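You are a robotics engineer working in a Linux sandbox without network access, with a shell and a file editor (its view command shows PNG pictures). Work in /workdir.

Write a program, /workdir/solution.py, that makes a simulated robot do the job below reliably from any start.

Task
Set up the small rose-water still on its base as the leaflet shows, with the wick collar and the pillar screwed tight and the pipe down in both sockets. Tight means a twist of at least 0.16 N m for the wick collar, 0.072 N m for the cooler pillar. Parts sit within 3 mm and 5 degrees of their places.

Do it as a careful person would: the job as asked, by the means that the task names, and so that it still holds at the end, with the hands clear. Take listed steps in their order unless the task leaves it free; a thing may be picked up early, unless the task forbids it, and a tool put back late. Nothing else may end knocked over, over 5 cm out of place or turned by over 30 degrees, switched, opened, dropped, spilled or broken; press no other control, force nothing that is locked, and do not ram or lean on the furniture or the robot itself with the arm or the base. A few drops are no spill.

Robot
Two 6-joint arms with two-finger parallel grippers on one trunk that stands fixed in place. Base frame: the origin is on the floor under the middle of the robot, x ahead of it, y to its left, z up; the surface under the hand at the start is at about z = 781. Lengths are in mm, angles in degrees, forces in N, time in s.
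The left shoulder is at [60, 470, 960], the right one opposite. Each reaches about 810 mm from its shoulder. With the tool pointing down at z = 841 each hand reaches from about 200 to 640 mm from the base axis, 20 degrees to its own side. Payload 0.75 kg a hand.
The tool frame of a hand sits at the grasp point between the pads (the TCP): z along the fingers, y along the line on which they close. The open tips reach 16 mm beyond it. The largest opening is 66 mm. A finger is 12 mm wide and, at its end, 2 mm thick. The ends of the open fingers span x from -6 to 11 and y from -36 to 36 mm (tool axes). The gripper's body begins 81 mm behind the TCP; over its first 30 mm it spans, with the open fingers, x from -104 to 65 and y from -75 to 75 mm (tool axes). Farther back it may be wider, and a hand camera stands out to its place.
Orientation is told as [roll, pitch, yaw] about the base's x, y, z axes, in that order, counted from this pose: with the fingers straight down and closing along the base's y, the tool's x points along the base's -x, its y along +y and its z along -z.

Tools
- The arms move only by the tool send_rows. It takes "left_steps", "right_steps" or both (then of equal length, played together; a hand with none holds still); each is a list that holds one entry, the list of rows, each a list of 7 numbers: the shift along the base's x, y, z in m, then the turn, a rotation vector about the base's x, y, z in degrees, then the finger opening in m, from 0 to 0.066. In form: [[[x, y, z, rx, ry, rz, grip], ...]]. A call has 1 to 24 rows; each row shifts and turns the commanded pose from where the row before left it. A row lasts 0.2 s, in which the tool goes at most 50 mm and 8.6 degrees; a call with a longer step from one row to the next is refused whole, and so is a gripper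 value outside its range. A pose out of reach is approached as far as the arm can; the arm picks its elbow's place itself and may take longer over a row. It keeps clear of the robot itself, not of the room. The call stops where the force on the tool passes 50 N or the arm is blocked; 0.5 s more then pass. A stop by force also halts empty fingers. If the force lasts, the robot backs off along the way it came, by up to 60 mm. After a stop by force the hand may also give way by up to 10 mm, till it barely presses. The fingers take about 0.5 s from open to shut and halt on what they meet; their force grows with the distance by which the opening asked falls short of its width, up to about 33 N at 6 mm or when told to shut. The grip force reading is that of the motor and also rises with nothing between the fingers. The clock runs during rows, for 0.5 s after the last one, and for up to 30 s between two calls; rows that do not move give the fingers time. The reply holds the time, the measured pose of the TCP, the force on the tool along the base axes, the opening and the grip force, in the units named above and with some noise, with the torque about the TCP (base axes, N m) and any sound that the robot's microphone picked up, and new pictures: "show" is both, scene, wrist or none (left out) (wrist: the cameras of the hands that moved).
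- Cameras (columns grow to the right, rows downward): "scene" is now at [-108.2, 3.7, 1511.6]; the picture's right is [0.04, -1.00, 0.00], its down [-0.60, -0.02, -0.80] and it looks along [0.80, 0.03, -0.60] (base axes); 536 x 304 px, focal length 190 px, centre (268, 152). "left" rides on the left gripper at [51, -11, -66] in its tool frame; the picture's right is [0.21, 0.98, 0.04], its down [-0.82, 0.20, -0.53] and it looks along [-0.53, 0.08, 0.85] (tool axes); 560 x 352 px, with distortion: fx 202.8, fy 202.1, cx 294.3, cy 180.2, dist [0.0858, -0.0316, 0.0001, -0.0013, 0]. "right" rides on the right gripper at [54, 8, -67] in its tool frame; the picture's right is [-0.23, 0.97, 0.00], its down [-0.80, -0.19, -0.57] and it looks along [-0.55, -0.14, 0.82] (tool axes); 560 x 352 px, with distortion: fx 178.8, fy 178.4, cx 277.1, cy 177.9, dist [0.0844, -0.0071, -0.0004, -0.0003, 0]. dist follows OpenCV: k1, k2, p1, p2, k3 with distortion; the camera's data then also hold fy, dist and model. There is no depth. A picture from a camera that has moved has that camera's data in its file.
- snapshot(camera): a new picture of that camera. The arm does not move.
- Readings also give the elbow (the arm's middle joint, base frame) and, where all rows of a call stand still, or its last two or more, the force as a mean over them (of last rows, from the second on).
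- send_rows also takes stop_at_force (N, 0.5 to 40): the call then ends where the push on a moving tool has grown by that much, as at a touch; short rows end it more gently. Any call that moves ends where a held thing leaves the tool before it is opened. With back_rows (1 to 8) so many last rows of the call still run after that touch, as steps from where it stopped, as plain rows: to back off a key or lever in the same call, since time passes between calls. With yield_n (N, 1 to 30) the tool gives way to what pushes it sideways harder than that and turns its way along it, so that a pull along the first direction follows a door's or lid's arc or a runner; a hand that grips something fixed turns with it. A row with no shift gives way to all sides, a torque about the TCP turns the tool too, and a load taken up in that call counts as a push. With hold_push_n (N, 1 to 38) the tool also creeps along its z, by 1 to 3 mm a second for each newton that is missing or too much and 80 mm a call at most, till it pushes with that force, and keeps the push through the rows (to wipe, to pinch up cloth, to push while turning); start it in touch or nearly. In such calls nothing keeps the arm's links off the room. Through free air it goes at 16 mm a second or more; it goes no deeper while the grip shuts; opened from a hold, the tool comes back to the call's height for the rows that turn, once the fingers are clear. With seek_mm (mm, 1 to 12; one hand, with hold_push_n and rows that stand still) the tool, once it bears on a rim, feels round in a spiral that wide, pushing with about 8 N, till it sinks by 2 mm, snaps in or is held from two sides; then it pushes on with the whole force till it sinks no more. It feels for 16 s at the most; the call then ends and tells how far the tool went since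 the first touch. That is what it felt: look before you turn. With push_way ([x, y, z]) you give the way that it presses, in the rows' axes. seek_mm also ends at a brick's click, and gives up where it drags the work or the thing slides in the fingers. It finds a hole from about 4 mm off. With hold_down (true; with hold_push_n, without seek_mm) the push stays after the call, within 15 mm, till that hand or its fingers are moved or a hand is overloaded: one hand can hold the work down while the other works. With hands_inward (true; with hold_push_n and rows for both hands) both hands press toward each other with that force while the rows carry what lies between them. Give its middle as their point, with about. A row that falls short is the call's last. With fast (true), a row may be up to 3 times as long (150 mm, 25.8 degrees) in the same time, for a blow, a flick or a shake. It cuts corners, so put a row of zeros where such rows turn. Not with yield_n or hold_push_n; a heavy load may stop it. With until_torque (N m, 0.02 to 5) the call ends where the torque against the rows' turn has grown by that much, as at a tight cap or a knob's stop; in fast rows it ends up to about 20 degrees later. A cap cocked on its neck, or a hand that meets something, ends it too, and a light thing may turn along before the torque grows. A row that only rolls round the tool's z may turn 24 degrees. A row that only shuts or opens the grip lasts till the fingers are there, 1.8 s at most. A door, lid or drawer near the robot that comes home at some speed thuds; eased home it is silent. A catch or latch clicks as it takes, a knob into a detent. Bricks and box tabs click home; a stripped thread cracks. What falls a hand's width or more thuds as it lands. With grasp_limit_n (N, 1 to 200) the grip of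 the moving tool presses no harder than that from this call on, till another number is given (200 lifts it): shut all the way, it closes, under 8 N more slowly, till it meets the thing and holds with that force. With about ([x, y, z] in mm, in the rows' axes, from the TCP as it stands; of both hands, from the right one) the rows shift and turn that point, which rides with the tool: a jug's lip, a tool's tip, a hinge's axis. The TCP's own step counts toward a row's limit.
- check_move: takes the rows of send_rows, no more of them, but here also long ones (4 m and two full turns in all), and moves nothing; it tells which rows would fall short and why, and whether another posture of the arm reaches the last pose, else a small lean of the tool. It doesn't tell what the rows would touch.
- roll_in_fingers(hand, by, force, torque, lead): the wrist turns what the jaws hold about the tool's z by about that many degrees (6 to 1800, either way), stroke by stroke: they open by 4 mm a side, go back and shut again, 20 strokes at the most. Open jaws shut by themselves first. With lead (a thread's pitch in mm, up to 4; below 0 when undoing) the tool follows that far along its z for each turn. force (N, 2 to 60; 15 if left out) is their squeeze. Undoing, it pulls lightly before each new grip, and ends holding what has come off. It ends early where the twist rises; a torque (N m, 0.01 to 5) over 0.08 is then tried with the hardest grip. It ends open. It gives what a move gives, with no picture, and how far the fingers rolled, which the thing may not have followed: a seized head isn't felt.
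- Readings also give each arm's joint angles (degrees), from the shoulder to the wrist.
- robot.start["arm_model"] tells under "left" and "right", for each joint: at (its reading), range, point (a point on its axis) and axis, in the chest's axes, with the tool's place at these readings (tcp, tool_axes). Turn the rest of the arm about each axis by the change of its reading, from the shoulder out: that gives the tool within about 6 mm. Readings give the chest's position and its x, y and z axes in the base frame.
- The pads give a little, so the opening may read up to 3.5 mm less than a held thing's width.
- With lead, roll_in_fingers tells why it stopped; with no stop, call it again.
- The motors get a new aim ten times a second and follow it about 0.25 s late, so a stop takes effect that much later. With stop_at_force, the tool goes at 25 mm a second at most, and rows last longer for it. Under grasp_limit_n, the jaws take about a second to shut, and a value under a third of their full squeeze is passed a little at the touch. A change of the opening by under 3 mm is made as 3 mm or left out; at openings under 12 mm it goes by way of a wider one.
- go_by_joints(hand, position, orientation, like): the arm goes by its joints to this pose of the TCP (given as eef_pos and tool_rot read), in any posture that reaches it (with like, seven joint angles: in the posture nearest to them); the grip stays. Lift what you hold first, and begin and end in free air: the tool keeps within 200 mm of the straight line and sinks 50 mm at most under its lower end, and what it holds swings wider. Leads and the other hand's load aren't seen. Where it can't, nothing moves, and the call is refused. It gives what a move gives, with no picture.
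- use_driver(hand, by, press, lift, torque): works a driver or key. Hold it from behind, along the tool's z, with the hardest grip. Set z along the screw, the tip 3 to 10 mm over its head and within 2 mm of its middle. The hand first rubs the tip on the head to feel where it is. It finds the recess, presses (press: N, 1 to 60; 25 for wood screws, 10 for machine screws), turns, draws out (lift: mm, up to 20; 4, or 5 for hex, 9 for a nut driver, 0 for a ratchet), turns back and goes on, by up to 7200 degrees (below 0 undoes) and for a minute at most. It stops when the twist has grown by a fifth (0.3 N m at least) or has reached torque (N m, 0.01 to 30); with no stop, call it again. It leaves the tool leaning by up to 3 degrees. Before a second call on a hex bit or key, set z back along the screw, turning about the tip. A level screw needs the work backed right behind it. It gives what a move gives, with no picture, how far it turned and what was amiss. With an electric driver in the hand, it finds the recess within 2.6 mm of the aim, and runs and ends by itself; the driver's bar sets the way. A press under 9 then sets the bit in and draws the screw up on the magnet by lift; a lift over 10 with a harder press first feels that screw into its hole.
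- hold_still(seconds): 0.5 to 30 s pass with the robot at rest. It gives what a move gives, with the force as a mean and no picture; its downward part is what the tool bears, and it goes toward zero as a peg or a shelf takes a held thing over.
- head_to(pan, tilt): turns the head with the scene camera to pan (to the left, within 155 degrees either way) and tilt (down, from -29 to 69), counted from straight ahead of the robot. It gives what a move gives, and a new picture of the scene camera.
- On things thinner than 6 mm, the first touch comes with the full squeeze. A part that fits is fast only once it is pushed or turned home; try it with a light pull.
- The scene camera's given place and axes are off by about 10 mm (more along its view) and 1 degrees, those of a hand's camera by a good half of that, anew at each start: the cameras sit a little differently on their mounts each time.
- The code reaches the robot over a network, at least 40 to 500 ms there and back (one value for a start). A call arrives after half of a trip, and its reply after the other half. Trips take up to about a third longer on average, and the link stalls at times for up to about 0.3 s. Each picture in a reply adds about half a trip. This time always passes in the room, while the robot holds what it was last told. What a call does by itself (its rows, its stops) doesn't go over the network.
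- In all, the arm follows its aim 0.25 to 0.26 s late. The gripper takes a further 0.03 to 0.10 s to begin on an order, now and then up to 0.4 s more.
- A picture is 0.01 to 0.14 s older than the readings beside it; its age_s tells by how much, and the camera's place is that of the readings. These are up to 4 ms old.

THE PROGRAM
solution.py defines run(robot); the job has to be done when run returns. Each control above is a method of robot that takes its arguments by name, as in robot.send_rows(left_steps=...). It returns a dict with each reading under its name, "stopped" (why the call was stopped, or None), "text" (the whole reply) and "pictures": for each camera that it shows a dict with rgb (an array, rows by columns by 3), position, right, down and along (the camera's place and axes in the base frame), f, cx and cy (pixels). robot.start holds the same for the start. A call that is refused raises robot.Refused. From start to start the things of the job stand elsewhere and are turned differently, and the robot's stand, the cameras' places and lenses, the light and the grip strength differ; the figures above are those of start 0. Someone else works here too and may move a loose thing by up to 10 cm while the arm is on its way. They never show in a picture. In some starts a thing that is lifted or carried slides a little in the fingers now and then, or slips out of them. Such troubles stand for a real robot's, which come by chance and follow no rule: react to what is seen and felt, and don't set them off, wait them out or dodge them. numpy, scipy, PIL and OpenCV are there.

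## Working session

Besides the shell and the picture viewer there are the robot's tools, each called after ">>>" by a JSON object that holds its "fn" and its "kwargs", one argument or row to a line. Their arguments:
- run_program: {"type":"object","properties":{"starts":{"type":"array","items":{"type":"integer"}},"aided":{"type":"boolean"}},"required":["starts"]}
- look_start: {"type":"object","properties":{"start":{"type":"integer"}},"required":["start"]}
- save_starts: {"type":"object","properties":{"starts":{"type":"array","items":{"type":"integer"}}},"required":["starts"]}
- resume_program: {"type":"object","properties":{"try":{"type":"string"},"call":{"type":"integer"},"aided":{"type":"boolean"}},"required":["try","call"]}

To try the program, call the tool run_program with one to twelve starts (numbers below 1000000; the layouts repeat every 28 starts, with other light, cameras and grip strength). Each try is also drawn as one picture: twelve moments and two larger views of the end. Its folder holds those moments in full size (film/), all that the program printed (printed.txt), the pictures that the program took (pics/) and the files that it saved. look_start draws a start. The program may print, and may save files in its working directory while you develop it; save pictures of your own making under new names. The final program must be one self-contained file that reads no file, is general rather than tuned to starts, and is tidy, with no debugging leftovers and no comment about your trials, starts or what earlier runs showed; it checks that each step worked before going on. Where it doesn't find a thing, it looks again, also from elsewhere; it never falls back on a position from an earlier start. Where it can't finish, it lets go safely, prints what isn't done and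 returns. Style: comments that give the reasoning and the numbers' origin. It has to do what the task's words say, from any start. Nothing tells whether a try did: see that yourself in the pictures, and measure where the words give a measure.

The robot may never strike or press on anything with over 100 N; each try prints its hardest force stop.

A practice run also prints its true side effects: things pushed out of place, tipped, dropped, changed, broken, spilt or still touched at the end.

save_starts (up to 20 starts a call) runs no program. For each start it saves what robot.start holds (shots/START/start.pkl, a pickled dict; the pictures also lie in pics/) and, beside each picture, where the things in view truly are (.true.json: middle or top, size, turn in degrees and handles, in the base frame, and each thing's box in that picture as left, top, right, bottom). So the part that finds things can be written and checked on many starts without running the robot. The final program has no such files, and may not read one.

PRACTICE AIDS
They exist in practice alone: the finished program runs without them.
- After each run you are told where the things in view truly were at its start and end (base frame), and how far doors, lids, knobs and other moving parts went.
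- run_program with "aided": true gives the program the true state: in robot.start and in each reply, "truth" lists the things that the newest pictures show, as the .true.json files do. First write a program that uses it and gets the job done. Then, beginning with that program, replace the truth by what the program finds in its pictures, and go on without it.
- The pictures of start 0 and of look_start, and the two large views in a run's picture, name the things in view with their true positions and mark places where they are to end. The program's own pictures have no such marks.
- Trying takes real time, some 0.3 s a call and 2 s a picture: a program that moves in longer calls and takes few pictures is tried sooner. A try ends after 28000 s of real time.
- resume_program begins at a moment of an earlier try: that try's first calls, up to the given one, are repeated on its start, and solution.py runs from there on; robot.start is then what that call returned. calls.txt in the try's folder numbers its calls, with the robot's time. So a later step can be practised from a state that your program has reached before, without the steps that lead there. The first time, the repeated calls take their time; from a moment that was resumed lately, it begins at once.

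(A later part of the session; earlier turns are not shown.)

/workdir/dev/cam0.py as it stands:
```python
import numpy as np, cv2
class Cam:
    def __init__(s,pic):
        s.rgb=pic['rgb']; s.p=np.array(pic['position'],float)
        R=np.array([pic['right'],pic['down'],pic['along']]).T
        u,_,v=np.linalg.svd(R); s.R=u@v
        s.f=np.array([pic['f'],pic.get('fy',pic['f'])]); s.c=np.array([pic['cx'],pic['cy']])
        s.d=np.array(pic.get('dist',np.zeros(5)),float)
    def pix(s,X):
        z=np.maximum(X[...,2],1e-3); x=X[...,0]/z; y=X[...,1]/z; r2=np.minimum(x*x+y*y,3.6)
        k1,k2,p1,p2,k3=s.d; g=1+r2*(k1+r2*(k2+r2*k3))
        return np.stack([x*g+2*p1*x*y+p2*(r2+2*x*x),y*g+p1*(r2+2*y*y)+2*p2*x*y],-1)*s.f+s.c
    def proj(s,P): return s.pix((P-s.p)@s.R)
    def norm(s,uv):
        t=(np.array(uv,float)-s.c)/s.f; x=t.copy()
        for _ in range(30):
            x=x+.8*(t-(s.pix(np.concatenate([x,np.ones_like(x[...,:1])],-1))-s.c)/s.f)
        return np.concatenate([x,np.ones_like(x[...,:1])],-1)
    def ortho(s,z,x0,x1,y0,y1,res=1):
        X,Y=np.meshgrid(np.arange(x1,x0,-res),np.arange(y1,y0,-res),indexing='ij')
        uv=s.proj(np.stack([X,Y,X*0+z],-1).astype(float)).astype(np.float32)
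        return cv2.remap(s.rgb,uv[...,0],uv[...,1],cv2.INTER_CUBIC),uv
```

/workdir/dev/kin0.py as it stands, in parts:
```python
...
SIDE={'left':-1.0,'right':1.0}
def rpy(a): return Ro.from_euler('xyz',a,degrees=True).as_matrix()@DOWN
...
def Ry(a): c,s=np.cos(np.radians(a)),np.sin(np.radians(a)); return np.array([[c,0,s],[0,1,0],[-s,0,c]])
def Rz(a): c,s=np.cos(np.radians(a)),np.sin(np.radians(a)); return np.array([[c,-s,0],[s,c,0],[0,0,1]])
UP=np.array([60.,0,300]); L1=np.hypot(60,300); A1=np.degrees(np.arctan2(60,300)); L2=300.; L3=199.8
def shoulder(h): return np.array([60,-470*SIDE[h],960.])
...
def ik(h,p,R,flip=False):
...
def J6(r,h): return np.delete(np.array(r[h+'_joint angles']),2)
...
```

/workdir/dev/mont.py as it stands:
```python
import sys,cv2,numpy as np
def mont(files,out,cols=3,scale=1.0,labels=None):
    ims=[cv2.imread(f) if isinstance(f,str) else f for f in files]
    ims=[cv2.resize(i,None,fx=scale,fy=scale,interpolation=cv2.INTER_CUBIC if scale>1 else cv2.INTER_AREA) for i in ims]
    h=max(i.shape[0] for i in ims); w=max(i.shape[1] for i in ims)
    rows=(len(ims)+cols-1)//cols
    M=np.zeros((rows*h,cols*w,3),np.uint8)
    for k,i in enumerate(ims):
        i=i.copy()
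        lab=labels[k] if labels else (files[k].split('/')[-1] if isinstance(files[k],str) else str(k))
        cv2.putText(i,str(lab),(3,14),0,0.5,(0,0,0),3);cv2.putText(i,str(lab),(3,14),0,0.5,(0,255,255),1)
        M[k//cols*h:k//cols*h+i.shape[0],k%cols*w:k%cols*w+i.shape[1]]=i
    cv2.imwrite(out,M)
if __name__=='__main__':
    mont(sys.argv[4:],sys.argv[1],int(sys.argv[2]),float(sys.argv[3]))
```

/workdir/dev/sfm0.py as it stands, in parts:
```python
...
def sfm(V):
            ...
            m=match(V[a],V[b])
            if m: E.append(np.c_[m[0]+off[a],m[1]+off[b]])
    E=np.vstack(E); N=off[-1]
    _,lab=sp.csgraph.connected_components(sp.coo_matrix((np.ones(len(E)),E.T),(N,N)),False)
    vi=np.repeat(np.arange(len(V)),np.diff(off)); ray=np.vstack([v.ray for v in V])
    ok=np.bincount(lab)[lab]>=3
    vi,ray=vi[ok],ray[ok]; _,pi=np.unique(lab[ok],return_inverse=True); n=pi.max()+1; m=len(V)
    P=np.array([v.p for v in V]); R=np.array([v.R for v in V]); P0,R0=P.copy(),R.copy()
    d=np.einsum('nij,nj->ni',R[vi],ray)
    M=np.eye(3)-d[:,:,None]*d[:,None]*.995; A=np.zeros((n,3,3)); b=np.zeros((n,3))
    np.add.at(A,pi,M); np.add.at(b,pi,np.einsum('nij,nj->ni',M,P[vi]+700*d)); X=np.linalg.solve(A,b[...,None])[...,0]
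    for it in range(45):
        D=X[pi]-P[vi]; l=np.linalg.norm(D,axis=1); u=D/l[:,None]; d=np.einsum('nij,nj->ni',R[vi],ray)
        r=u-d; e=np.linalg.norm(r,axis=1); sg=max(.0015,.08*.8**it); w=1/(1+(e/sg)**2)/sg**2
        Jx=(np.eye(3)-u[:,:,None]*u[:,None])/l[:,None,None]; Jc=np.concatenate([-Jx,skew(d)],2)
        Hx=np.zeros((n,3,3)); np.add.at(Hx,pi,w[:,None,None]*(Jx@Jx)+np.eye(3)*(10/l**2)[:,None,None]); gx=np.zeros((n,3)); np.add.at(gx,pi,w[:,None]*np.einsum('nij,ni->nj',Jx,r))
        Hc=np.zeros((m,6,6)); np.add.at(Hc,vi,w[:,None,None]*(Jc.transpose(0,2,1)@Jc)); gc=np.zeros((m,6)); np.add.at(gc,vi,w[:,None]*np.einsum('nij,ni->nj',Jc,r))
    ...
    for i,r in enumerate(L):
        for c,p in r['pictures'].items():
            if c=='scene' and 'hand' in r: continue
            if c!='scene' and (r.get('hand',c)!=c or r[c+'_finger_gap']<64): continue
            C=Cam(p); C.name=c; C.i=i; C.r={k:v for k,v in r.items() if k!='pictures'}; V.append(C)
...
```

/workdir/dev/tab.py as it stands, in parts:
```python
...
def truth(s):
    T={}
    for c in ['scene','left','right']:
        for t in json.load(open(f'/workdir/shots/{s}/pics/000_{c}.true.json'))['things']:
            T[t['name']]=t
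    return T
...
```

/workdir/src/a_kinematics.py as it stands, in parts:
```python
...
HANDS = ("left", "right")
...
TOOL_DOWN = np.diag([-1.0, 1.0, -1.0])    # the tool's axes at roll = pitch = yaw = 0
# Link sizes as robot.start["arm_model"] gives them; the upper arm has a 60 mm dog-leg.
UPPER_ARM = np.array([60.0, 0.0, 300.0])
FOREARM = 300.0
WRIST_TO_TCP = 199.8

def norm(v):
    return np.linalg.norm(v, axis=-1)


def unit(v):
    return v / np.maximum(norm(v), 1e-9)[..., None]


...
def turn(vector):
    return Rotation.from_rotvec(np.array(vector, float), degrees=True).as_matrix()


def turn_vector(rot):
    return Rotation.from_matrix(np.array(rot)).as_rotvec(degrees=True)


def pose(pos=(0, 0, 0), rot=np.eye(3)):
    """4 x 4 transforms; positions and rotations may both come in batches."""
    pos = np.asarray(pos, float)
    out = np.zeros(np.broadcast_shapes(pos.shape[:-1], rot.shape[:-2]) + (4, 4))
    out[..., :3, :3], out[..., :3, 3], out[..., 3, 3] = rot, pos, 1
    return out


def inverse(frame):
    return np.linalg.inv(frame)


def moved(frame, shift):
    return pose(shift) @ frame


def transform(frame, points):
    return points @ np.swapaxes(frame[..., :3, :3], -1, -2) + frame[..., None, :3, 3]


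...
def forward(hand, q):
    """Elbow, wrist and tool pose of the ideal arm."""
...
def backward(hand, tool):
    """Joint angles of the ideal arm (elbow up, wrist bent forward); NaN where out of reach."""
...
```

```bash
cd /workdir && python3 - <<'EOF'
import sys; sys.path.insert(0,'/workdir/dev')
from kin0 import *
from scipy.optimize import least_squares
np.set_printoptions(linewidth=200,suppress=True,precision=2)
for s in (1,7):
  L=pickle.load(open(f'/workdir/runs/006_start{s}/log.pkl','rb'))
  print(np.array([r['chest position'] for r in L]).std(0),np.array([r['chest axes'] for r in L]).std(0).ravel()*57.3)
  for h in SIDE:
    D=[r for r in L if r.get('hand')==h]
    def res(x):
        o=[]
        for r in D:
            q=J6(r,h); m=SIDE[h]
            R=Rz(m*q[0])@Ry(q[1]); p=shoulder(h)+x[:3]+R@(UP+[x[3],0,x[4]])
            R=R@Ry(q[2]); p=p+R[:,2]*(L2+x[5]); R=R@Rz(m*q[3])@Ry(q[4])@Rz(m*q[5])
            o.append(np.r_[p+R[:,2]*(L3+x[6])-r[h+'_eef_pos'],Ro.from_matrix(R@rpy(r[h+'_tool_rot']).T).as_rotvec(degrees=True)])
        return np.array(o).ravel()
    f=least_squares(res,np.zeros(7)); print(s,h,f.x,f.fun.reshape(-1,6).std(0),res(np.zeros(7)).reshape(-1,6).mean(0))
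    lag=np.array([J6(r,h)-ik(h,*r['cmd'][h]) for r in D]); dq=np.diff([ik(h,*r['cmd'][h]) for r in D],axis=0)
    for sg in(1,-1): print('   dir',sg,np.array([lag[1:][sg*dq[:,j]>3,j].mean() for j in range(6)]),np.array([lag[1:][sg*dq[:,j]>3,j].std() for j in range(6)]))
  print(L[0]['arm_model']['right']['point'])
EOF
```

```text
[0. 0. 0.] [0. 0. 0. 0. 0. 0. 0. 0. 0.]
1 left [ 0.2  -0.15  0.05 -0.47  0.08 -0.21  0.03] [0.2  0.24 0.35 0.06 0.05 0.03] [ 0.26 -0.19 -0.2   0.05  0.02 -0.05]
   dir 1 [-0.68 -0.52 -1.02  0.83  0.73 -0.96] [0.52 0.75 1.08 0.4  1.16 0.75]
   dir -1 [-0.45  1.3   0.07  1.31  1.32 -0.73] [0.48 0.61 1.41 0.69 1.31 0.56]
1 right [ 0.15 -0.01  0.06 -0.54  0.11 -0.02  0.06] [0.27 0.21 0.3  0.05 0.06 0.06] [ 0.22  0.25 -0.18 -0.02  0.02  0.04]
   dir 1 [-0.41 -0.13 -0.49  0.49  0.52 -0.71] [0.34 0.44 0.78 0.76 0.87 0.5 ]
   dir -1 [-0.42  1.49  0.16  0.89  0.93 -0.38] [0.18 0.34 0.76 0.58 0.91 0.6 ]
[[60.0, -470.0, -48.1], [60.0, -470.0, 0.0], [60.0, -470.0, 0.0], [111.7, -409.2, 295.3], [239.5, -258.7, 327.6], [303.3, -183.5, 343.8], [302.5, -184.3, 239.1]]
[0. 0. 0.] [0. 0. 0. 0. 0. 0. 0. 0. 0.]
7 left [ 0.09 -0.02  0.12 -0.24  0.05 -0.28  0.08] [0.23 0.24 0.26 0.06 0.05 0.05] [ 0.27 -0.24 -0.14  0.04  0.02 -0.03]
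   dir 1 [-0.7  -0.28 -1.36  0.98  0.62 -1.  ] [0.45 0.76 0.87 0.49 1.29 0.6 ]
   dir -1 [-0.54  1.48 -0.03  1.2   1.42 -0.76] [0.58 0.65 1.41 0.66 1.29 0.6 ]
7 right [-0.29 -0.27  0.35 -0.64  0.07  0.46  0.35] [0.21 0.24 0.31 0.04 0.05 0.05] [ 0.28  0.24 -0.19 -0.03  0.03  0.05]
   dir 1 [-0.34 -0.4  -0.33  0.49  0.33 -0.49] [0.41 0.28 0.7  0.73 0.71 0.58]
   dir -1 [-0.37  1.39  0.33  0.87  0.48 -0.6 ] [0.2  0.36 0.67 0.59 0.8  0.49]
[[60.0, -470.0, -48.0], [60.0, -470.0, 0.0], [60.0, -470.0, 0.0], [134.7, -405.9, 289.6], [286.4, -275.6, 291.8], [362.3, -210.4, 293.0], [361.3, -211.3, 188.3]]
```

```bash
cd /workdir && sed -i 's/np.array(\[60.0, 0.0, 300.0\])/np.array([59.6, 0.0, 300.0])/; s/WRIST_TO_TCP = 199.8/WRIST_TO_TCP = 199.9/' src/a_kinematics.py && cat >> src/a_kinematics.py <<'EOF'


# What separates an arm's readings from the truth, with the spread to be expected of each term:
# joint zeros (6), the camera on its bracket (shift 3, turn 3), the arm on the trunk (3 and 3).
ERROR_SPREAD = np.array([1, .5, .5, 3, 3, 3, 5, 5, 5, .4, .4, .4, 1.5, 1.5, 1.5, .3, .3, .1])


def mounting(hand, errors):
    return pose(shoulder(hand) + errors[12:15], turn(errors[15:18])) @ pose(-shoulder(hand))


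def true_tool(hand, errors, q):
    return mounting(hand, errors) @ forward(hand, q + errors[:6])[2]


def joints_for(hand, errors, tool):
    return backward(hand, inverse(mounting(hand, errors)) @ tool) - errors[:6]


def difference(a, b):
    """Shift and turn (base axes) that lead from pose b to pose a."""
    return np.concatenate([a[..., :3, 3] - b[..., :3, 3],
                           turn_vector(a[..., :3, :3] @ np.swapaxes(b[..., :3, :3], -1, -2))], -1)


def jacobian(hand, q):
    """Shift and turn of the tool for one degree of each joint."""
    return difference(forward(hand, q + 0.01 * np.eye(6))[2], forward(hand, q)[2]).T / 0.01


def read_joints(hand, reply):
    """Joint readings come in steps of 0.1 degrees (1 mm at the tool); the pose reading refines them."""
    q = np.delete(np.array(reply[hand + "_joint angles"], float), 2)
    rot = Rotation.from_euler("xyz", reply[hand + "_tool_rot"], degrees=True).as_matrix() @ TOOL_DOWN
    miss = difference(pose(reply[hand + "_eef_pos"], rot), forward(hand, q)[2])
    jac = jacobian(hand, q)
    return q + np.linalg.solve(jac.T @ jac + 2 * np.eye(6), jac.T @ miss)
EOF
cat > src/c_camera.py <<'EOF'
# ======================================================================================
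# Pictures, and the calibration of both arms from them
# ======================================================================================

FINGER_HULLS = [
    np.array([[x, y, z] for x, ys, z in [(7.5, (-1, 3.5), 17), (16, (-1, 25), -30), (20, (-1, 25), -50)]
              for x in (-x, x) for y in ys]),
    np.array([[x, y, z] for x, ys, z in [(15, (0, 25), -22), (18, (0, 45), -32), (22, (0, 45), -90)]
              for x in (-x, x) for y in ys])]


class View:
    """One picture with its lens and the best known pose of its camera."""

    def __init__(self, name, reply):
        picture = reply["pictures"][name]
        self.name, self.rgb = name, np.asarray(picture["rgb"], np.uint8)
        self.focal = np.array([picture["f"], picture.get("fy", picture["f"])])
        self.centre = np.array([picture["cx"], picture["cy"]]) - 0.5    # to pixel indices
        self.dist = np.array(picture.get("dist", np.zeros(5)), float)
        u, _, v = np.linalg.svd(np.array([picture["right"], picture["down"], picture["along"]]).T)
        self.frame = pose(picture["position"], u @ v)
        if name in HANDS:
            self.q, self.gap = read_joints(name, reply), reply[name + "_finger_gap"]
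            self.tool = forward(name, self.q)[2]
            self.bracket = inverse(self.tool) @ self.frame

    def placed(self, errors):
        """Poses of the tool and its camera on an arm with these errors."""
        tool = true_tool(self.name, errors, self.q)
        return tool, tool @ moved(self.bracket, errors[6:9]) @ pose(rot=turn(errors[9:12]))

    @property
    def eye(self):
        return self.frame[:3, 3]

    def lens(self, local):
        """Pixels of points in the camera's own frame; the lens law is cut off beyond the corners."""
        depth = np.maximum(local[..., 2], 1e-2)
        x, y = local[..., 0] / depth, local[..., 1] / depth
        k1, k2, p1, p2, k3 = self.dist
        r2 = x * x + y * y
        inside = r2 < 3.6
        r2 = np.minimum(r2, 3.6)
        gain = 1 + r2 * (k1 + r2 * (k2 + r2 * k3)) + inside * 2 * (p1 * y + p2 * x)
        return np.stack([x * gain + p2 * r2, y * gain + p1 * r2], -1) * self.focal + self.centre

    def pixels(self, points):
        return self.lens((points - self.eye) @ self.frame[:3, :3])

    def cover(self, hulls):
        """Mask of the pixels that these convex bodies hide."""
        mask = np.zeros(self.rgb.shape[:2], np.uint8)
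        for hull in hulls:
            # Points between the corners stand in for corners that lie behind the lens.
            share = np.linspace(0, 1, 12)[:, None, None, None]
            local = ((hull * share + hull[:, None] * (1 - share)).reshape(-1, 3) - self.eye) @ self.frame[:3, :3]
            local = local[local[:, 2] > 0.3 * norm(local)]
            if len(local) > 2:
                cv2.fillConvexPoly(mask, cv2.convexHull(np.rint(self.lens(local)).astype(np.int32)), 1)
        return mask

    def fingers(self):
        if self.name not in HANDS:
            return []
        return [transform(self.tool, (hull + [0, self.gap / 2, 0]) * [1, side, 1])
                for hull in FINGER_HULLS for side in (-1, 1)]


def landmarks(view):
    """Rays and SIFT descriptors, taken in a stereographic projection, which keeps small shapes
    true even in the corners of these wide lenses."""
    def ray(u, v):
        return unit(np.stack([2 * u, 2 * v, 1 - u * u - v * v], -1))

    zoom, half = 2.8 * view.focal[0], np.array([0.58, 0.42])
    grid = np.meshgrid(*(np.arange(-h, h, 1 / zoom) for h in half))
    source = view.lens(ray(*grid)).astype(np.float32)
    grey = cv2.remap(cv2.cvtColor(view.rgb, cv2.COLOR_RGB2GRAY), source, None, cv2.INTER_CUBIC,
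                     borderMode=cv2.BORDER_REPLICATE)
    free = cv2.erode(cv2.remap(1 - view.cover(view.fingers()), source, None, cv2.INTER_NEAREST), np.ones((7, 7)))
    points, looks = cv2.SIFT_create(1800, contrastThreshold=0.015,
                                    enable_precise_upscale=True).detectAndCompute(grey, free)
    return ray(*(cv2.KeyPoint_convert(points) / zoom - half).T), np.sqrt(looks / looks.sum(1, keepdims=True))


def match_landmarks(view_a, marks_a, view_b, marks_b):
    """Index pairs of the landmarks that two views share."""
    none = np.zeros((0, 2), int)
    likeness = marks_a[1] @ marks_b[1].T
    a, b = ((marks[0] @ view.frame[:3, :3].T).astype(np.float32)
            for view, marks in ((view_a, marks_a), (view_b, marks_b)))
    baseline = (view_b.eye - view_a.eye).astype(np.float32)
    # Even poses that are 6 degrees off rule out most pairs.
    likeness *= np.abs(np.cross(unit(baseline), a) @ b.T) < 0.15 + 30 / max(norm(baseline), 1)
    i, j = np.arange(len(a)), likeness.argmax(1)
    best = likeness[i, j]
    mutual = likeness.max(0)[j] == best
    likeness[i, j] = 0
    good = mutual & (best > 0.9) & (1 - best < 0.62 * (1 - likeness.max(1)))
    i, j = i[good], j[good]
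    if len(i) < 16:
        return none
    flat_a, flat_b = (rays[:, :2] / rays[:, 2:] for rays in (marks_a[0][i], marks_b[0][j]))
    essential, fits = cv2.findEssentialMat(flat_a, flat_b, np.eye(3), cv2.USAC_ACCURATE, 0.999, 0.005)
    if essential is None or fits.sum() < 14:
        return none
    read_turn = view_a.frame[:3, :3].T @ view_b.frame[:3, :3]
    if min(norm(turn_vector(rot @ read_turn)) for rot in cv2.decomposeEssentialMat(essential[:3])[:2]) > 20:
        return none
    return np.c_[i, j][fits[:, 0] > 0]


def landmark_tracks(views):
    """For every sighting of a landmark seen three times or more: its view, its number, its ray."""
    marks = [landmarks(view) for view in views]
    first = np.cumsum([0] + [len(rays) for rays, _ in marks])
    links = np.vstack([match_landmarks(views[a], marks[a], views[b], marks[b]) + first[[a, b]]
                       for a in range(len(views)) for b in range(a)])
    graph = sparse.coo_matrix((np.ones(len(links)), links.T), (first[-1], first[-1]))
    label = connected_components(graph, directed=False)[1]
    keep = np.bincount(label)[label] >= 3
    return (np.repeat(np.arange(len(views)), np.diff(first))[keep],
            np.unique(label[keep], return_inverse=True)[1], np.vstack([rays for rays, _ in marks])[keep])


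def sum_by(index, values, count):
    total = np.zeros((count,) + values.shape[1:])
    np.add.at(total, index, values)
    return total


def calibrate(views):
    """Bundle adjustment of the room's landmarks with the arms' errors as the unknowns.
    Corrects the views, and returns the errors by hand and how many sightings each hand's fit bears out."""
    seen_in, number, rays = landmark_tracks(views)
    n_views, n_marks, n_terms = len(views), number.max() + 1, len(ERROR_SPREAD)
    read = np.array([view.frame for view in views])
    # Each view has a little play of its own; the head camera has all the play that the robot's data state.
    spread = np.concatenate([ERROR_SPREAD] * 2 + [[.2] * 3 + [.02] * 3 if view.name in HANDS else [12] * 3 + [1] * 3
                                                  for view in views])
    terms = {hand: slice(k * n_terms, (k + 1) * n_terms) for k, hand in enumerate(HANDS)}

    def cameras(x):
        frames = np.array([view.placed(x[terms[view.name]])[1] if view.name in HANDS else frame
                           for view, frame in zip(views, read)])
        play = x[2 * n_terms:].reshape(-1, 6)
        return pose(frames[:, :3, 3] + play[:, :3], turn(play[:, 3:]) @ frames[:, :3, :3])

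    # First guess of a landmark: where its rays pass closest, or 700 mm off if they run alongside.
    sight = np.einsum("nij,nj->ni", read[seen_in, :3, :3], rays)
    across = np.eye(3) - 0.995 * sight[:, :, None] * sight[:, None]
    marks = np.linalg.solve(sum_by(number, across, n_marks),
                            sum_by(number, across @ (read[seen_in, :3, 3] + 700 * sight)[..., None], n_marks))[..., 0]
    x = np.zeros(len(spread))
    rows, columns = np.broadcast_arrays(seen_in[:, None, None] * 6 + np.arange(6)[:, None],
                                        number[:, None, None] * 3 + np.arange(3))
    for step in range(36):
        frames = cameras(x)
        if step % 12 == 0:
            chain = np.hstack([np.array([difference(cameras(x + 0.01 * nudge), frames).ravel() / 0.01
                                         for nudge in np.eye(len(x))[:2 * n_terms]]).T, np.eye(6 * n_views)])
        offset = marks[number] - frames[seen_in, :3, 3]
        distance, way = norm(offset)[:, None, None], unit(offset)
        sight = np.einsum("nij,nj->ni", frames[seen_in, :3, :3], rays)
        miss = (way - sight)[..., None]
        # False matches fade out as the tolerance narrows from 5 degrees to a third of a pixel.
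        weight = 1 / (max(0.0015, 0.08 * 0.8 ** step) ** 2 + (miss ** 2).sum(1, keepdims=True))
        by_mark = (np.eye(3) - way[:, :, None] * way[:, None]) / distance
        by_view = np.concatenate([-by_mark, np.radians(np.cross(sight[:, None], np.eye(3)))], 1)
        mark_inverse = np.linalg.inv(sum_by(number, weight * by_mark @ by_mark + 10 * np.eye(3) / distance ** 2,
                                            n_marks))
        mark_inverse = sparse.bsr_matrix((mark_inverse, np.arange(n_marks), np.arange(n_marks + 1))).tocsr()
        mark_pull = sum_by(number, weight * by_mark @ miss, n_marks).ravel()
        coupling = sparse.csr_matrix(((weight * by_view @ by_mark).ravel(), (rows.ravel(), columns.ravel())),
                                     (6 * n_views, 3 * n_marks))
        relay = coupling @ mark_inverse
        normal = (sparse.block_diag(sum_by(seen_in, weight * by_view @ by_view.transpose(0, 2, 1), n_views))
                  - relay @ coupling.T).toarray()
        pull = sum_by(seen_in, weight * by_view @ miss, n_views).ravel() - relay @ mark_pull
        change = -np.linalg.solve(chain.T @ normal @ chain + np.diag(spread ** -2.0), chain.T @ pull + x / spread ** 2)
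        x += change
        marks -= (mark_inverse @ (mark_pull + coupling.T @ (chain @ change))).reshape(-1, 3)
    for view, frame in zip(views, cameras(x)):
        view.frame = frame
        if view.name in HANDS:
            view.tool = view.placed(x[terms[view.name]])[0]
    agreeing = np.bincount(seen_in[norm(miss[..., 0]) < 0.004], minlength=n_views)
    return ({hand: x[terms[hand]] for hand in HANDS},
            {hand: [count for count, view in zip(agreeing, views) if view.name == hand] for hand in HANDS})
EOF
cat > src/b_rig.py <<'EOF'
# ======================================================================================
# Driving the arms
# ======================================================================================

FULL_OPENING = 66.0


class Failure(Exception):
    """A step did not work out."""


class Arm:
    def __init__(self, rig, hand):
        self.rig, self.hand = rig, hand
        self.errors = np.zeros(len(ERROR_SPREAD))
        self.aim = self.q              # the joint angles that the motors are told
        self.opening = FULL_OPENING

    def reading(self, name):
        return self.rig.reply[f"{self.hand}_{name}"]

    @property
    def q(self):
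        return read_joints(self.hand, self.rig.reply)

    @property
    def tool(self):
        return true_tool(self.hand, self.errors, self.q)

    @property
    def gap(self):
        return self.reading("finger_gap")

    def joints_for(self, tool):
        return joints_for(self.hand, self.errors, tool)

    def sweep(self, goal, speed=1.0, start=None):
        """Joint aims, one for each row, along the straight line in joint space."""
        start = self.aim if start is None else start
        fine = forward(self.hand, np.linspace(start, goal, 21))[2]
        steps = difference(fine[1:], fine[:-1])
        rows = 20 * max(norm(steps[:, :3]).max() / 48, norm(steps[:, 3:]).max() / 8.3) / speed
        return np.linspace(start, goal, int(rows) + 2)[1:]

    def play(self, path, **options):
        return self.rig.play({self: path}, **options)


class Rig:
    def __init__(self, robot):
        self.robot, self.reply = robot, robot.start
        self.arms = {hand: Arm(self, hand) for hand in HANDS}

    def call(self, control, **arguments):
        self.reply = getattr(self.robot, control)(**arguments)
        return self.reply

    def views(self):
        views = [View(name, self.reply) for name in self.reply["pictures"]]
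        for view in views:
            if view.name in HANDS:
                view.tool, view.frame = view.placed(self.arms[view.name].errors)
        return views

    def play(self, paths, rest=0, show=None, **options):
        """Send lists of joint aims as rows; a shorter list waits at its end."""
        length = max(len(path) for path in paths.values()) + rest
        for first in range(0, length, 24):
            steps = {}
            for arm, path in paths.items():
                aims = np.array(path)[np.minimum(np.arange(first, min(first + 24, length)), len(path) - 1)]
                frames = forward(arm.hand, np.vstack([arm.aim, aims]))[2]
                rows = np.c_[difference(frames[1:], frames[:-1]), np.full(len(aims), arm.opening)]
                steps[arm.hand + "_steps"] = [(rows / [1000, 1000, 1000, 1, 1, 1, 1000]).tolist()]
                arm.aim = aims[-1]
            if show and first + 24 >= length:
                steps["show"] = show
            self.call("send_rows", **steps, **options)
            if self.reply["stopped"] or "out of reach" in self.reply["text"]:
                print("STOP", self.reply["stopped"], [v for k, v in self.reply.items() if "reach" in k])
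                return False
        return True


SURVEY = np.array([[39, 24, 55, 18, 108, 85], [4, -26, 121, 36, 70, 49], [-12, -21, 129, 52, 67, 20],
                   [68, -24, 126, -38, 69, 116], [63, 10, 96, -50, 73, 91], [64, -8, 97, -17, 83, 36],
                   [58, -2, 101, -27, 63, 30], [35, 40, 30, -3, 111, -19], [-3, 27, 58, -1, 111, -94],
                   [-18, 0, 100, 20, 68, -104], [-10, -25, 110, 10, 85, -20]], float)


def survey(rig):
    views = []
    for q in SURVEY:
        rig.play({arm: arm.sweep(q) for arm in rig.arms.values()}, rest=1, show="wrist")
        views += rig.views()
    rig.call("head_to", pan=0, tilt=48)
    views += rig.views()
    return views
EOF
cat > dev/rec.py <<'EOF'
# ---- dev only: recorder
import pickle, time, sys, os
np.set_printoptions(linewidth=200, suppress=True, precision=2)
class Rec:
    def __init__(s, robot):
        s.r = robot; s.start = robot.start; s.Refused = robot.Refused
        s.f = open('log.pkl', 'wb'); s.n = 0; s.put('start', {}, robot.start)
        s.truth = {}; s.see(robot.start)
    def see(s, r):
        for t in r.get('truth') or []: s.truth[t['name']] = t
    def put(s, name, a, r):
        pickle.dump((name, a, r), s.f); s.f.flush()
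    def __getattr__(s, name):
        def f(**a):
            r = getattr(s.r, name)(**a); s.n += 1; s.put(name, a, r); s.see(r); return r
        return f
_dbg = open('dbg.txt', 'w')
def dbg(*a): print(*a, file=_dbg, flush=True)
EOF
cat > dev/build.py <<'EOF'
import sys,glob
parts=[open(f).read().rstrip('\n') for f in sorted(glob.glob('/workdir/src/*.py'))]
for f in sys.argv[1:]: parts.append(open(f'/workdir/dev/{f}.py').read().rstrip('\n'))
src='\n\n\n'.join(parts)+'\n'; compile(src,'solution.py','exec')
open('/workdir/solution.py','w').write(src)
EOF
cat > dev/env.py <<'EOF'
import sys,glob,pickle,time,json,os
sys.path.insert(0,'/workdir/dev')
for _f in sorted(glob.glob('/workdir/src/*.py')): exec(compile(open(_f).read(),_f,'exec'))
from mont import mont
np.set_printoptions(linewidth=200,suppress=True,precision=2)
def load(d):
    L=[]; f=open(d+'/log.pkl','rb')
    while True:
        try: L.append(pickle.load(f))
        except Exception: return L
def truths(L):
    T={}
    for _,_,r in L:
        for t in r.get('truth') or []: T[t['name']]=t
    return T
def dbg(*a): print(*a)
EOF
cat > dev/x1.py <<'EOF'
def run(robot):
    robot=Rec(robot); rig=Rig(robot)
    t=time.time(); views=survey(rig); dbg('survey',time.time()-t,rig.reply['time_s'])
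    t=time.time(); errs,cnt=calibrate(views); dbg(time.time()-t,time.process_time(),errs,np.array(list(cnt.values())))
    pickle.dump((errs,[v.frame for v in views]),open('cal.pkl','wb'))
    import resource; dbg(resource.getrusage(0).ru_maxrss)
EOF
python3 dev/build.py rec x1; (sleep 100; ps aux --sort=-rss | head -5 | cut -c1-200; free -m) > /tmp/ps.txt 2>&1 &
```

```text
(no output)
```

>>> {"fn": "run_program", "kwargs": {
  "starts": [0,1,2,3,4,7],
  "aided": true
}}

```text
start 0: the program ran to its end; ended at 30 s after 12 calls; force stops 0; side effects: none; picture: runs/007_start0/film.png
truly, at the start (base frame, mm): still base middle [553.0, -134.0, 798.0], turned -75.0 degrees; spirit burner middle [461.0, 142.0, 821.0], turned -94.0 degrees; stove ring middle [499.0, 283.0, 837.0], turned 21.0 degrees; still pot middle [626.0, 305.0, 845.0], turned -37.0 degrees; petal basket middle [556.0, 180.0, 832.0], turned -39.0 degrees; onion head middle [650.0, 176.0, 843.0], turned 152.0 degrees; receiver bottle middle [357.0, -503.0, 842.0], turned -156.0 degrees; drip funnel middle [335.0, -381.0, 807.0], turned -140.0 degrees; cooler drum middle [442.0, -396.0, 836.0], turned -96.0 degrees; swan neck pipe middle [545.0, -466.0, 828.0], turned -96.0 degrees; wick collar middle [306.0, -447.0, 816.0], turned 9.0 degrees; cooler pillar middle [464.0, -533.0, 868.0], turned 101.0 degrees; still cooler board middle [432.0, -455.0, 806.0], turned -96.0 degrees; still pot board middle [566.0, 237.0, 791.0], turned -89.0 degrees; leaflet middle [801.0, -422.0, 914.0], turned -103.0 degrees
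truly, at the end (base frame, mm): still base middle [553.0, -134.0, 798.0], turned -75.0 degrees; spirit burner middle [461.0, 142.0, 821.0], turned -94.0 degrees; stove ring middle [499.0, 283.0, 837.0], turned 21.0 degrees; still pot middle [626.0, 305.0, 845.0], turned -37.0 degrees; petal basket middle [556.0, 180.0, 832.0], turned -39.0 degrees; onion head middle [650.0, 176.0, 843.0], turned 152.0 degrees; receiver bottle middle [357.0, -503.0, 842.0], turned -156.0 degrees; drip funnel middle [335.0, -381.0, 807.0], turned -140.0 degrees; cooler drum middle [442.0, -396.0, 836.0], turned -96.0 degrees; swan neck pipe middle [545.0, -466.0, 828.0], turned -96.0 degrees; wick collar middle [306.0, -447.0, 816.0], turned 9.0 degrees; cooler pillar middle [464.0, -533.0, 868.0], turned 101.0 degrees; still cooler board middle [432.0, -455.0, 806.0], turned -96.0 degrees; small green t-shirt middle [560.0, 615.0, 816.0], its own corners (two of the hem, then the upper outer ends) [[533.0, 571.0, 789.0], [548.0, 635.0, 788.0], [552.0, 703.0, 788.0], [588.0, 545.0, 788.0]], the middle of its top edge [582.0, 668.0, 809.0], 20% lying open; small wicker basket middle [554.0, 615.0, 819.0], turned -98.0 degrees

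start 1: the program ran to its end; ended at 25 s after 12 calls; force stops 0; side effects: none; picture: runs/007_start1/film.png
truly, at the start (base frame, mm): still base middle [511.0, -31.0, 800.0], turned -71.0 degrees; spirit burner middle [300.0, 228.0, 823.0], turned -106.0 degrees; stove ring middle [303.0, 344.0, 838.0], turned 100.0 degrees; still pot middle [477.0, 352.0, 846.0], turned -1.0 degrees; petal basket middle [426.0, 200.0, 834.0], turned 100.0 degrees; onion head middle [512.0, 251.0, 844.0], turned 154.0 degrees; receiver bottle middle [442.0, -456.0, 841.0], turned 112.0 degrees; drip funnel middle [360.0, -300.0, 803.0], turned 148.0 degrees; cooler drum middle [530.0, -307.0, 835.0], turned -84.0 degrees; swan neck pipe middle [634.0, -361.0, 828.0], turned -89.0 degrees; wick collar middle [448.0, -362.0, 817.0], turned -113.0 degrees; cooler pillar middle [566.0, -432.0, 866.0], turned 123.0 degrees; still pot board middle [422.0, 293.0, 794.0], turned -84.0 degrees; still cooler board middle [527.0, -363.0, 807.0], turned -89.0 degrees
truly, at the end (base frame, mm): still base middle [511.0, -31.0, 800.0], turned -71.0 degrees; spirit burner middle [300.0, 228.0, 823.0], turned -106.0 degrees; stove ring middle [303.0, 344.0, 838.0], turned 100.0 degrees; still pot middle [477.0, 352.0, 846.0], turned -1.0 degrees; petal basket middle [426.0, 200.0, 834.0], turned 100.0 degrees; onion head middle [512.0, 251.0, 844.0], turned 154.0 degrees; receiver bottle middle [442.0, -456.0, 841.0], turned 112.0 degrees; drip funnel middle [360.0, -300.0, 803.0], turned 148.0 degrees; cooler drum middle [530.0, -307.0, 835.0], turned -84.0 degrees; swan neck pipe middle [634.0, -361.0, 828.0], turned -89.0 degrees; wick collar middle [448.0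, -362.0, 817.0], turned -113.0 degrees; cooler pillar middle [566.0, -432.0, 866.0], turned 123.0 degrees; small green t-shirt middle [333.0, 703.0, 819.0], its own corners (two of the hem, then the upper outer ends) [[319.0, 652.0, 791.0], [316.0, 718.0, 791.0], [301.0, 785.0, 791.0], [378.0, 643.0, 791.0]], the middle of its top edge [340.0, 759.0, 812.0], 20% lying open; small wicker basket middle [327.0, 701.0, 821.0], turned -83.0 degrees; still pot board middle [422.0, 293.0, 794.0], turned -84.0 degrees; still cooler board middle [527.0, -363.0, 807.0], turned -89.0 degrees

start 2: the program ran to its end; ended at 27 s after 12 calls; force stops 0; side effects: none; picture: runs/007_start2/film.png
truly, at the start (base frame, mm): still base middle [571.0, 68.0, 794.0], turned -64.0 degrees; spirit burner middle [604.0, -314.0, 818.0], turned -12.0 degrees; stove ring middle [530.0, -200.0, 834.0], turned 151.0 degrees; still pot middle [666.0, -171.0, 842.0], turned -112.0 degrees; petal basket middle [526.0, -329.0, 829.0], turned 129.0 degrees; onion head middle [681.0, -325.0, 840.0], turned 4.0 degrees; receiver bottle middle [393.0, 261.0, 836.0], turned -83.0 degrees; drip funnel middle [420.0, -253.0, 791.0], turned 21.0 degrees; cooler drum middle [451.0, 429.0, 830.0], turned -70.0 degrees; swan neck pipe middle [569.0, 410.0, 823.0], turned -70.0 degrees; wick collar middle [380.0, 325.0, 812.0], turned -8.0 degrees; cooler pillar middle [526.0, 319.0, 862.0], turned -92.0 degrees; still cooler board middle [467.0, 374.0, 802.0], turned -70.0 degrees; still pot board middle [604.0, -255.0, 789.0], turned -79.0 degrees
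truly, at the end (base frame, mm): still base middle [571.0, 68.0, 794.0], turned -64.0 degrees; spirit burner middle [604.0, -314.0, 818.0], turned -12.0 degrees; stove ring middle [530.0, -200.0, 834.0], turned 151.0 degrees; still pot middle [666.0, -171.0, 842.0], turned -112.0 degrees; petal basket middle [526.0, -329.0, 829.0], turned 129.0 degrees; onion head middle [681.0, -325.0, 840.0], turned 4.0 degrees; receiver bottle middle [393.0, 261.0, 836.0], turned -83.0 degrees; drip funnel middle [420.0, -253.0, 791.0], turned 21.0 degrees; cooler drum middle [451.0, 429.0, 830.0], turned -70.0 degrees; swan neck pipe middle [569.0, 410.0, 823.0], turned -70.0 degrees; wick collar middle [380.0, 325.0, 812.0], turned -8.0 degrees; cooler pillar middle [526.0, 319.0, 862.0], turned -92.0 degrees; still cooler board middle [467.0, 374.0, 802.0], turned -70.0 degrees; small green t-shirt middle [319.0, 774.0, 813.0], its own corners (two of the hem, then the upper outer ends) [[310.0, 722.0, 786.0], [301.0, 788.0, 785.0], [280.0, 853.0, 785.0], [370.0, 718.0, 785.0]], the middle of its top edge [321.0, 831.0, 806.0], 20% lying open; small wicker basket middle [314.0, 771.0, 816.0], turned -78.0 degrees

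start 3: the program ran to its end; ended at 26 s after 12 calls; force stops 0; side effects: none; picture: runs/007_start3/film.png
truly, at the start (base frame, mm): still base middle [518.0, 74.0, 803.0], turned -101.0 degrees; spirit burner middle [329.0, 317.0, 826.0], turned 108.0 degrees; stove ring middle [322.0, 475.0, 842.0], turned -101.0 degrees; still pot middle [511.0, 462.0, 850.0], turned -154.0 degrees; petal basket middle [400.0, 316.0, 837.0], turned -62.0 degrees; onion head middle [513.0, 323.0, 848.0], turned -49.0 degrees; receiver bottle middle [439.0, -326.0, 845.0], turned 3.0 degrees; drip funnel middle [339.0, -228.0, 800.0], turned -7.0 degrees; cooler drum middle [513.0, -210.0, 839.0], turned -85.0 degrees; swan neck pipe middle [623.0, -258.0, 832.0], turned -85.0 degrees; wick collar middle [402.0, -268.0, 821.0], turned 73.0 degrees; cooler pillar middle [558.0, -336.0, 871.0], turned 45.0 degrees; still cooler board middle [513.0, -267.0, 811.0], turned -85.0 degrees; still pot board middle [425.0, 411.0, 797.0], turned -81.0 degrees
truly, at the end (base frame, mm): still base middle [518.0, 74.0, 803.0], turned -101.0 degrees; spirit burner middle [329.0, 317.0, 826.0], turned 108.0 degrees; stove ring middle [322.0, 475.0, 842.0], turned -101.0 degrees; still pot middle [511.0, 462.0, 850.0], turned -154.0 degrees; petal basket middle [400.0, 316.0, 837.0], turned -62.0 degrees; onion head middle [513.0, 323.0, 848.0], turned -49.0 degrees; receiver bottle middle [439.0, -326.0, 845.0], turned 3.0 degrees; drip funnel middle [339.0, -228.0, 800.0], turned -7.0 degrees; cooler drum middle [513.0, -210.0, 839.0], turned -85.0 degrees; swan neck pipe middle [623.0, -258.0, 832.0], turned -85.0 degrees; wick collar middle [402.0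, -268.0, 821.0], turned 73.0 degrees; cooler pillar middle [558.0, -336.0, 871.0], turned 45.0 degrees; still pot board middle [425.0, 411.0, 797.0], turned -81.0 degrees; small green t-shirt middle [361.0, 780.0, 821.0], its own corners (two of the hem, then the upper outer ends) [[345.0, 730.0, 794.0], [344.0, 796.0, 793.0], [332.0, 863.0, 794.0], [404.0, 718.0, 794.0]], the middle of its top edge [370.0, 836.0, 814.0], 20% lying open; small wicker basket middle [355.0, 778.0, 824.0], turned -85.0 degrees; still cooler board middle [513.0, -267.0, 811.0], turned -85.0 degrees
truly, parts that move: kitchen scale tare button slides from 0 (shut) to 2 (open) mm: -0 at the start, -0 to -0 on the way, -0 at the end

start 4: the program ran to its end; ended at 24 s after 12 calls; force stops 0; side effects: none; picture: runs/007_start4/film.png
truly, at the start (base frame, mm): still base middle [480.0, -91.0, 792.0], turned -88.0 degrees; spirit burner middle [550.0, -336.0, 815.0], turned -103.0 degrees; stove ring middle [408.0, -427.0, 832.0], turned -142.0 degrees; still pot middle [559.0, -432.0, 839.0], turned 57.0 degrees; petal basket middle [483.0, -323.0, 827.0], turned -38.0 degrees; onion head middle [360.0, -309.0, 837.0], turned 102.0 degrees; receiver bottle middle [503.0, 375.0, 833.0], turned 62.0 degrees; drip funnel middle [290.0, -352.0, 795.0], turned -54.0 degrees; cooler drum middle [434.0, 237.0, 828.0], turned 90.0 degrees; swan neck pipe middle [330.0, 295.0, 820.0], turned 90.0 degrees; wick collar middle [517.0, 281.0, 809.0], turned 126.0 degrees; cooler pillar middle [401.0, 365.0, 859.0], turned 98.0 degrees; still cooler board middle [439.0, 294.0, 799.0], turned 90.0 degrees
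truly, at the end (base frame, mm): still base middle [480.0, -91.0, 792.0], turned -88.0 degrees; spirit burner middle [550.0, -336.0, 815.0], turned -103.0 degrees; stove ring middle [408.0, -427.0, 832.0], turned -142.0 degrees; still pot middle [559.0, -432.0, 839.0], turned 57.0 degrees; petal basket middle [483.0, -323.0, 827.0], turned -38.0 degrees; onion head middle [360.0, -309.0, 837.0], turned 102.0 degrees; receiver bottle middle [503.0, 375.0, 833.0], turned 62.0 degrees; drip funnel middle [290.0, -352.0, 795.0], turned -54.0 degrees; cooler drum middle [434.0, 237.0, 828.0], turned 90.0 degrees; swan neck pipe middle [330.0, 295.0, 820.0], turned 90.0 degrees; wick collar middle [517.0, 281.0, 809.0], turned 126.0 degrees; cooler pillar middle [401.0, 365.0, 859.0], turned 98.0 degrees; small green t-shirt middle [379.0, 657.0, 810.0], its own corners (two of the hem, then the upper outer ends) [[359.0, 609.0, 783.0], [364.0, 675.0, 783.0], [357.0, 742.0, 783.0], [417.0, 593.0, 783.0]], the middle of its top edge [392.0, 712.0, 803.0], 20% lying open; small wicker basket middle [373.0, 656.0, 813.0], turned -89.0 degrees; still pot board middle [458.0, -394.0, 787.0], turned 88.0 degrees; still cooler board middle [439.0, 294.0, 799.0], turned 90.0 degrees
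truly, parts that move: kitchen scale tare button slides from 0 (shut) to 2 (open) mm: -0 at the start, -0 to -0 on the way, -0 at the end

start 7: the program ran to its end; ended at 32 s after 12 calls; force stops 0; side effects: none; picture: runs/007_start7/film.png
truly, at the start (base frame, mm): still base middle [515.0, -14.0, 795.0], turned -83.0 degrees; spirit burner middle [385.0, 233.0, 818.0], turned -12.0 degrees; stove ring middle [434.0, 374.0, 835.0], turned 147.0 degrees; still pot middle [553.0, 399.0, 843.0], turned 126.0 degrees; petal basket middle [464.0, 267.0, 830.0], turned -61.0 degrees; onion head middle [598.0, 248.0, 841.0], turned -161.0 degrees; receiver bottle middle [392.0, -406.0, 838.0], turned 159.0 degrees; drip funnel middle [378.0, -283.0, 804.0], turned 130.0 degrees; cooler drum middle [485.0, -289.0, 832.0], turned -93.0 degrees; swan neck pipe middle [592.0, -349.0, 824.0], turned -91.0 degrees; wick collar middle [357.0, -338.0, 813.0], turned 42.0 degrees; cooler pillar middle [518.0, -422.0, 864.0], turned -9.0 degrees; still cooler board middle [480.0, -348.0, 802.0], turned -91.0 degrees
truly, at the end (base frame, mm): still base middle [515.0, -14.0, 795.0], turned -83.0 degrees; spirit burner middle [385.0, 233.0, 818.0], turned -12.0 degrees; stove ring middle [434.0, 374.0, 835.0], turned 147.0 degrees; still pot middle [553.0, 399.0, 843.0], turned 126.0 degrees; petal basket middle [464.0, 267.0, 830.0], turned -61.0 degrees; onion head middle [598.0, 248.0, 841.0], turned -161.0 degrees; receiver bottle middle [392.0, -406.0, 838.0], turned 159.0 degrees; drip funnel middle [378.0, -283.0, 804.0], turned 130.0 degrees; cooler drum middle [485.0, -289.0, 832.0], turned -93.0 degrees; swan neck pipe middle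 [592.0, -349.0, 824.0], turned -91.0 degrees; wick collar middle [357.0, -338.0, 813.0], turned 42.0 degrees; cooler pillar middle [518.0, -422.0, 864.0], turned -9.0 degrees; still cooler board middle [480.0, -348.0, 802.0], turned -91.0 degrees; small green t-shirt middle [369.0, 719.0, 813.0], its own corners (two of the hem, then the upper outer ends) [[352.0, 670.0, 785.0], [353.0, 736.0, 785.0], [343.0, 803.0, 785.0], [410.0, 656.0, 785.0]], the middle of its top edge [380.0, 775.0, 806.0], 20% lying open; still pot board middle [494.0, 334.0, 789.0], turned -88.0 degrees; small wicker basket middle [363.0, 717.0, 815.0], turned -86.0 degrees
```

```bash
cat /tmp/ps.txt; cd /workdir; cat runs/007*/dbg.txt
```

```text
USER       PID %CPU %MEM    VSZ   RSS TTY      STAT START   TIME COMMAND
root         1  0.2  0.3  67288 14700 ?        S<Ll 15:26   0:06 /process_api --firecracker-init --addr 0.0.0.0:2024 --max-ws-buffer-size 32768 --block-local-connections --log-vsock-port 5002 --contro
               total        used        free      shared  buff/cache   available
Mem:            3984         365        3247          13         592        3619
Swap:              0           0           0
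survey 32.50304818153381 29.2
4.8686134815216064 5.206510284 {'left': array([ 1.2 ,  0.03, -0.38, -2.69,  1.32, -0.37, -7.38, -3.13,  4.37, -0.36, -0.13, -0.01, -0.27, -0.04,  0.13,  0.09,  0.07, -0.01]), 'right': array([-0.84,  0.07, -0.49,  0.93,  3.36, -1.44,  1.64,  2.72, -2.1 , -0.18, -0.06, -0.08,  0.16,  0.14,  0.22,  0.01, -0.02, -0.01])} [[  0  63  68  66  68 165 157  40   0  24  42]
 [ 86 173 227 191 203 212 305 100  14 125 223]]
204772
survey 29.58382272720337 24.6
4.039678573608398 4.580940111 {'left': array([ 1.15, -1.05,  0.57, -2.1 , -3.28, -2.69,  7.84, -2.14, -8.24, -0.01, -0.1 ,  0.01, -0.29, -3.87,  0.2 ,  0.2 ,  0.27, -0.01]), 'right': array([ 0.58,  0.09, -0.33, -3.91,  0.34, -3.83,  2.66,  4.56,  3.59,  0.46, -0.26, -0.31,  0.02,  3.85, -0.14, -0.38, -0.23,  0.01])} [[ 38 147 127 223 233 243 247  46   2   8  52]
 [ 78 166 169 197 203 225 315 139   5  87 196]]
205136
survey 31.559664487838745 26.9
3.676173686981201 4.559355934 {'left': array([-0.68, -0.34, -0.07,  1.95, -0.71,  4.77, -1.61, -7.2 , -0.66,  0.08,  0.36,  0.24, -0.17,  2.07,  0.05, -0.1 , -0.05,  0.01]), 'right': array([-1.85, -0.52, -0.4 ,  6.72, -1.09,  2.13,  3.16,  6.21, -8.  ,  0.47,  0.06,  0.06,  0.3 , -2.08, -0.22,  0.05,  0.13, -0.02])} [[ 23 204 208 170 235 296 271 222  10  37  79]
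 [ 53 289 297 236 191 408 249  17  25 143 201]]
204688
survey 30.222058296203613 25.5
3.5173215866088867 4.441433744 {'left': array([ 0.66,  0.23, -0.12, -2.23, -0.06, -1.07,  6.61,  2.2 , -7.58, -0.56,  0.27,  0.2 ,  0.04, -1.66,  0.01,  0.19, -0.2 , -0.01]), 'right': array([ 0.69, -0.14, -0.37, -2.3 ,  0.54, -2.59, -2.18,  1.47,  4.35,  0.91,  0.02, -0.03,  0.05,  1.76,  0.  , -0.17,  0.26,  0.01])} [[ 33  79 110  75 125 204 223 180   0  37  43]
 [ 25 102 119 141 160 173 239  85   2  64 101]]
197788
survey 27.992915153503418 24.4
3.752138137817383 4.104292203 {'left': array([ 0.1 , -0.06,  0.15,  0.8 , -1.85, -0.54, -6.27,  4.19,  2.13, -0.57,  0.15,  0.07, -0.11,  0.67,  0.1 , -0.04, -0.26, -0.  ]), 'right': array([-0.75, -0.04, -0.88,  1.28,  1.  , -2.38,  2.53,  3.39, -3.78,  0.53, -0.3 , -0.29,  0.14, -0.54,  0.13, -0.02,  0.21, -0.01])} [[ 32 109 103 107 112 133 156  78   1  12  88]
 [ 97 173 213 165 192 203 328 122  24 131 206]]
232876
survey 33.92497634887695 31.2
3.9075467586517334 4.17340177 {'left': array([-1.14,  0.02,  0.3 ,  2.93, -0.61,  1.42,  2.59,  3.15, -7.26, -0.41,  0.04,  0.01,  0.09,  1.56,  0.45, -0.12, -0.26,  0.01]), 'right': array([ 0.54, -0.11, -0.3 , -0.72, -0.94,  1.  ,  1.14, -2.42, -1.45, -0.41, -0.36, -0.22, -0.25, -1.66, -0.34, -0.09,  0.17,  0.01])} [[ 34 106 114  93 196 258 217 163  42  65 149]
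 [ 38 131 189 176 210 299 353 139   4  57 130]]
218060
```

```bash
cd /workdir && sed -i 's/1.5, 1.5, 1.5, .3, .3, .1\]/2.5, 2.5, 2.5, .3, .3, .3]/' src/a_kinematics.py && cat > dev/calcheck.py <<'EOF'
from env import *
import cam0
def check(s,errs):
    V,_=pickle.load(open(f'/workdir/runs/006_start{s}/sfm.pkl','rb'))
    V=[v for v in V if v.name!='scene' and v.n>150]; A=[];B=[]
    for v in V:
        q=read_joints(v.name,v.r); br=inverse(forward(v.name,q)[2])@pose(v.p,v.R); e=errs[v.name]
        A.append(true_tool(v.name,e,q)@moved(br,e[6:9])@pose(rot=turn(e[9:12]))); B.append(pose(v.pt,v.Rt))
    A,B=np.array(A),np.array(B); a=A[:,:3,3]-A[:,:3,3].mean(0); b=B[:,:3,3]-B[:,:3,3].mean(0)
    R=Rotation.from_matrix(A[:,:3,:3]@B[:,:3,:3].transpose(0,2,1)).mean().as_matrix(); b=b@R.T; sc=(a*b).sum()/(b*b).sum()
    d=np.c_[a-sc*b,turn_vector(A[:,:3,:3]@(R@B[:,:3,:3]).transpose(0,2,1))]
    print(s,'scale',round(sc,4),'rms',np.sqrt((d**2).mean(0)))
for s in (1,7):
    L=load(f'/workdir/runs/007_start{s}'); views=[View(n,r) for _,_,r in L[1:] for n in r['pictures']]
    t=time.time(); errs,cnt=calibrate(views); print(time.time()-t,errs,np.array(list(cnt.values()))); check(s,errs)
if len(sys.argv)>1:
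    ims=[]
    for v in views[::2][:12]:
        im=v.rgb[...,::-1].copy(); m=v.cover(v.fingers()); im[cv2.morphologyEx(m,cv2.MORPH_GRADIENT,np.ones((2,2)))>0]=(0,255,0); ims.append(im[::-1,::-1])
    mont(ims,'/workdir/dev/m1.png',4,.8)
EOF
python3 dev/calcheck.py 1
```

```text
3.9606945514678955 {'left': array([ 1.02, -1.07,  0.59, -2.1 , -3.28, -2.69,  7.85, -2.09, -8.18, -0.01, -0.11,  0.01, -0.77, -4.22,  0.45,  0.22,  0.28, -0.09]), 'right': array([ 0.55,  0.07, -0.32, -3.91,  0.34, -3.84,  2.65,  4.55,  3.66,  0.45, -0.26, -0.31,  0.02,  4.17, -0.28, -0.38, -0.24,  0.05])} [[ 38 148 127 224 232 244 248  47   2   7  52]
 [ 78 166 169 197 204 225 315 140   5  87 197]]
1 scale 1.0566 rms [0.93 0.83 1.17 0.06 0.06 0.05]
3.6354877948760986 {'left': array([-1.03,  0.03,  0.29,  2.93, -0.61,  1.42,  2.61,  3.14, -7.29, -0.41,  0.04,  0.01,  0.19,  1.61,  0.89, -0.08, -0.26,  0.09]), 'right': array([ 0.48, -0.11, -0.3 , -0.72, -0.94,  1.01,  1.14, -2.41, -1.49, -0.41, -0.36, -0.22, -0.62, -1.87, -0.57, -0.05,  0.17,  0.04])} [[ 34 106 114  93 197 258 218 163  42  65 149]
 [ 38 131 189 176 210 299 353 138   4  57 130]]
7 scale 1.0795 rms [0.62 0.43 0.38 0.06 0.05 0.05]
```

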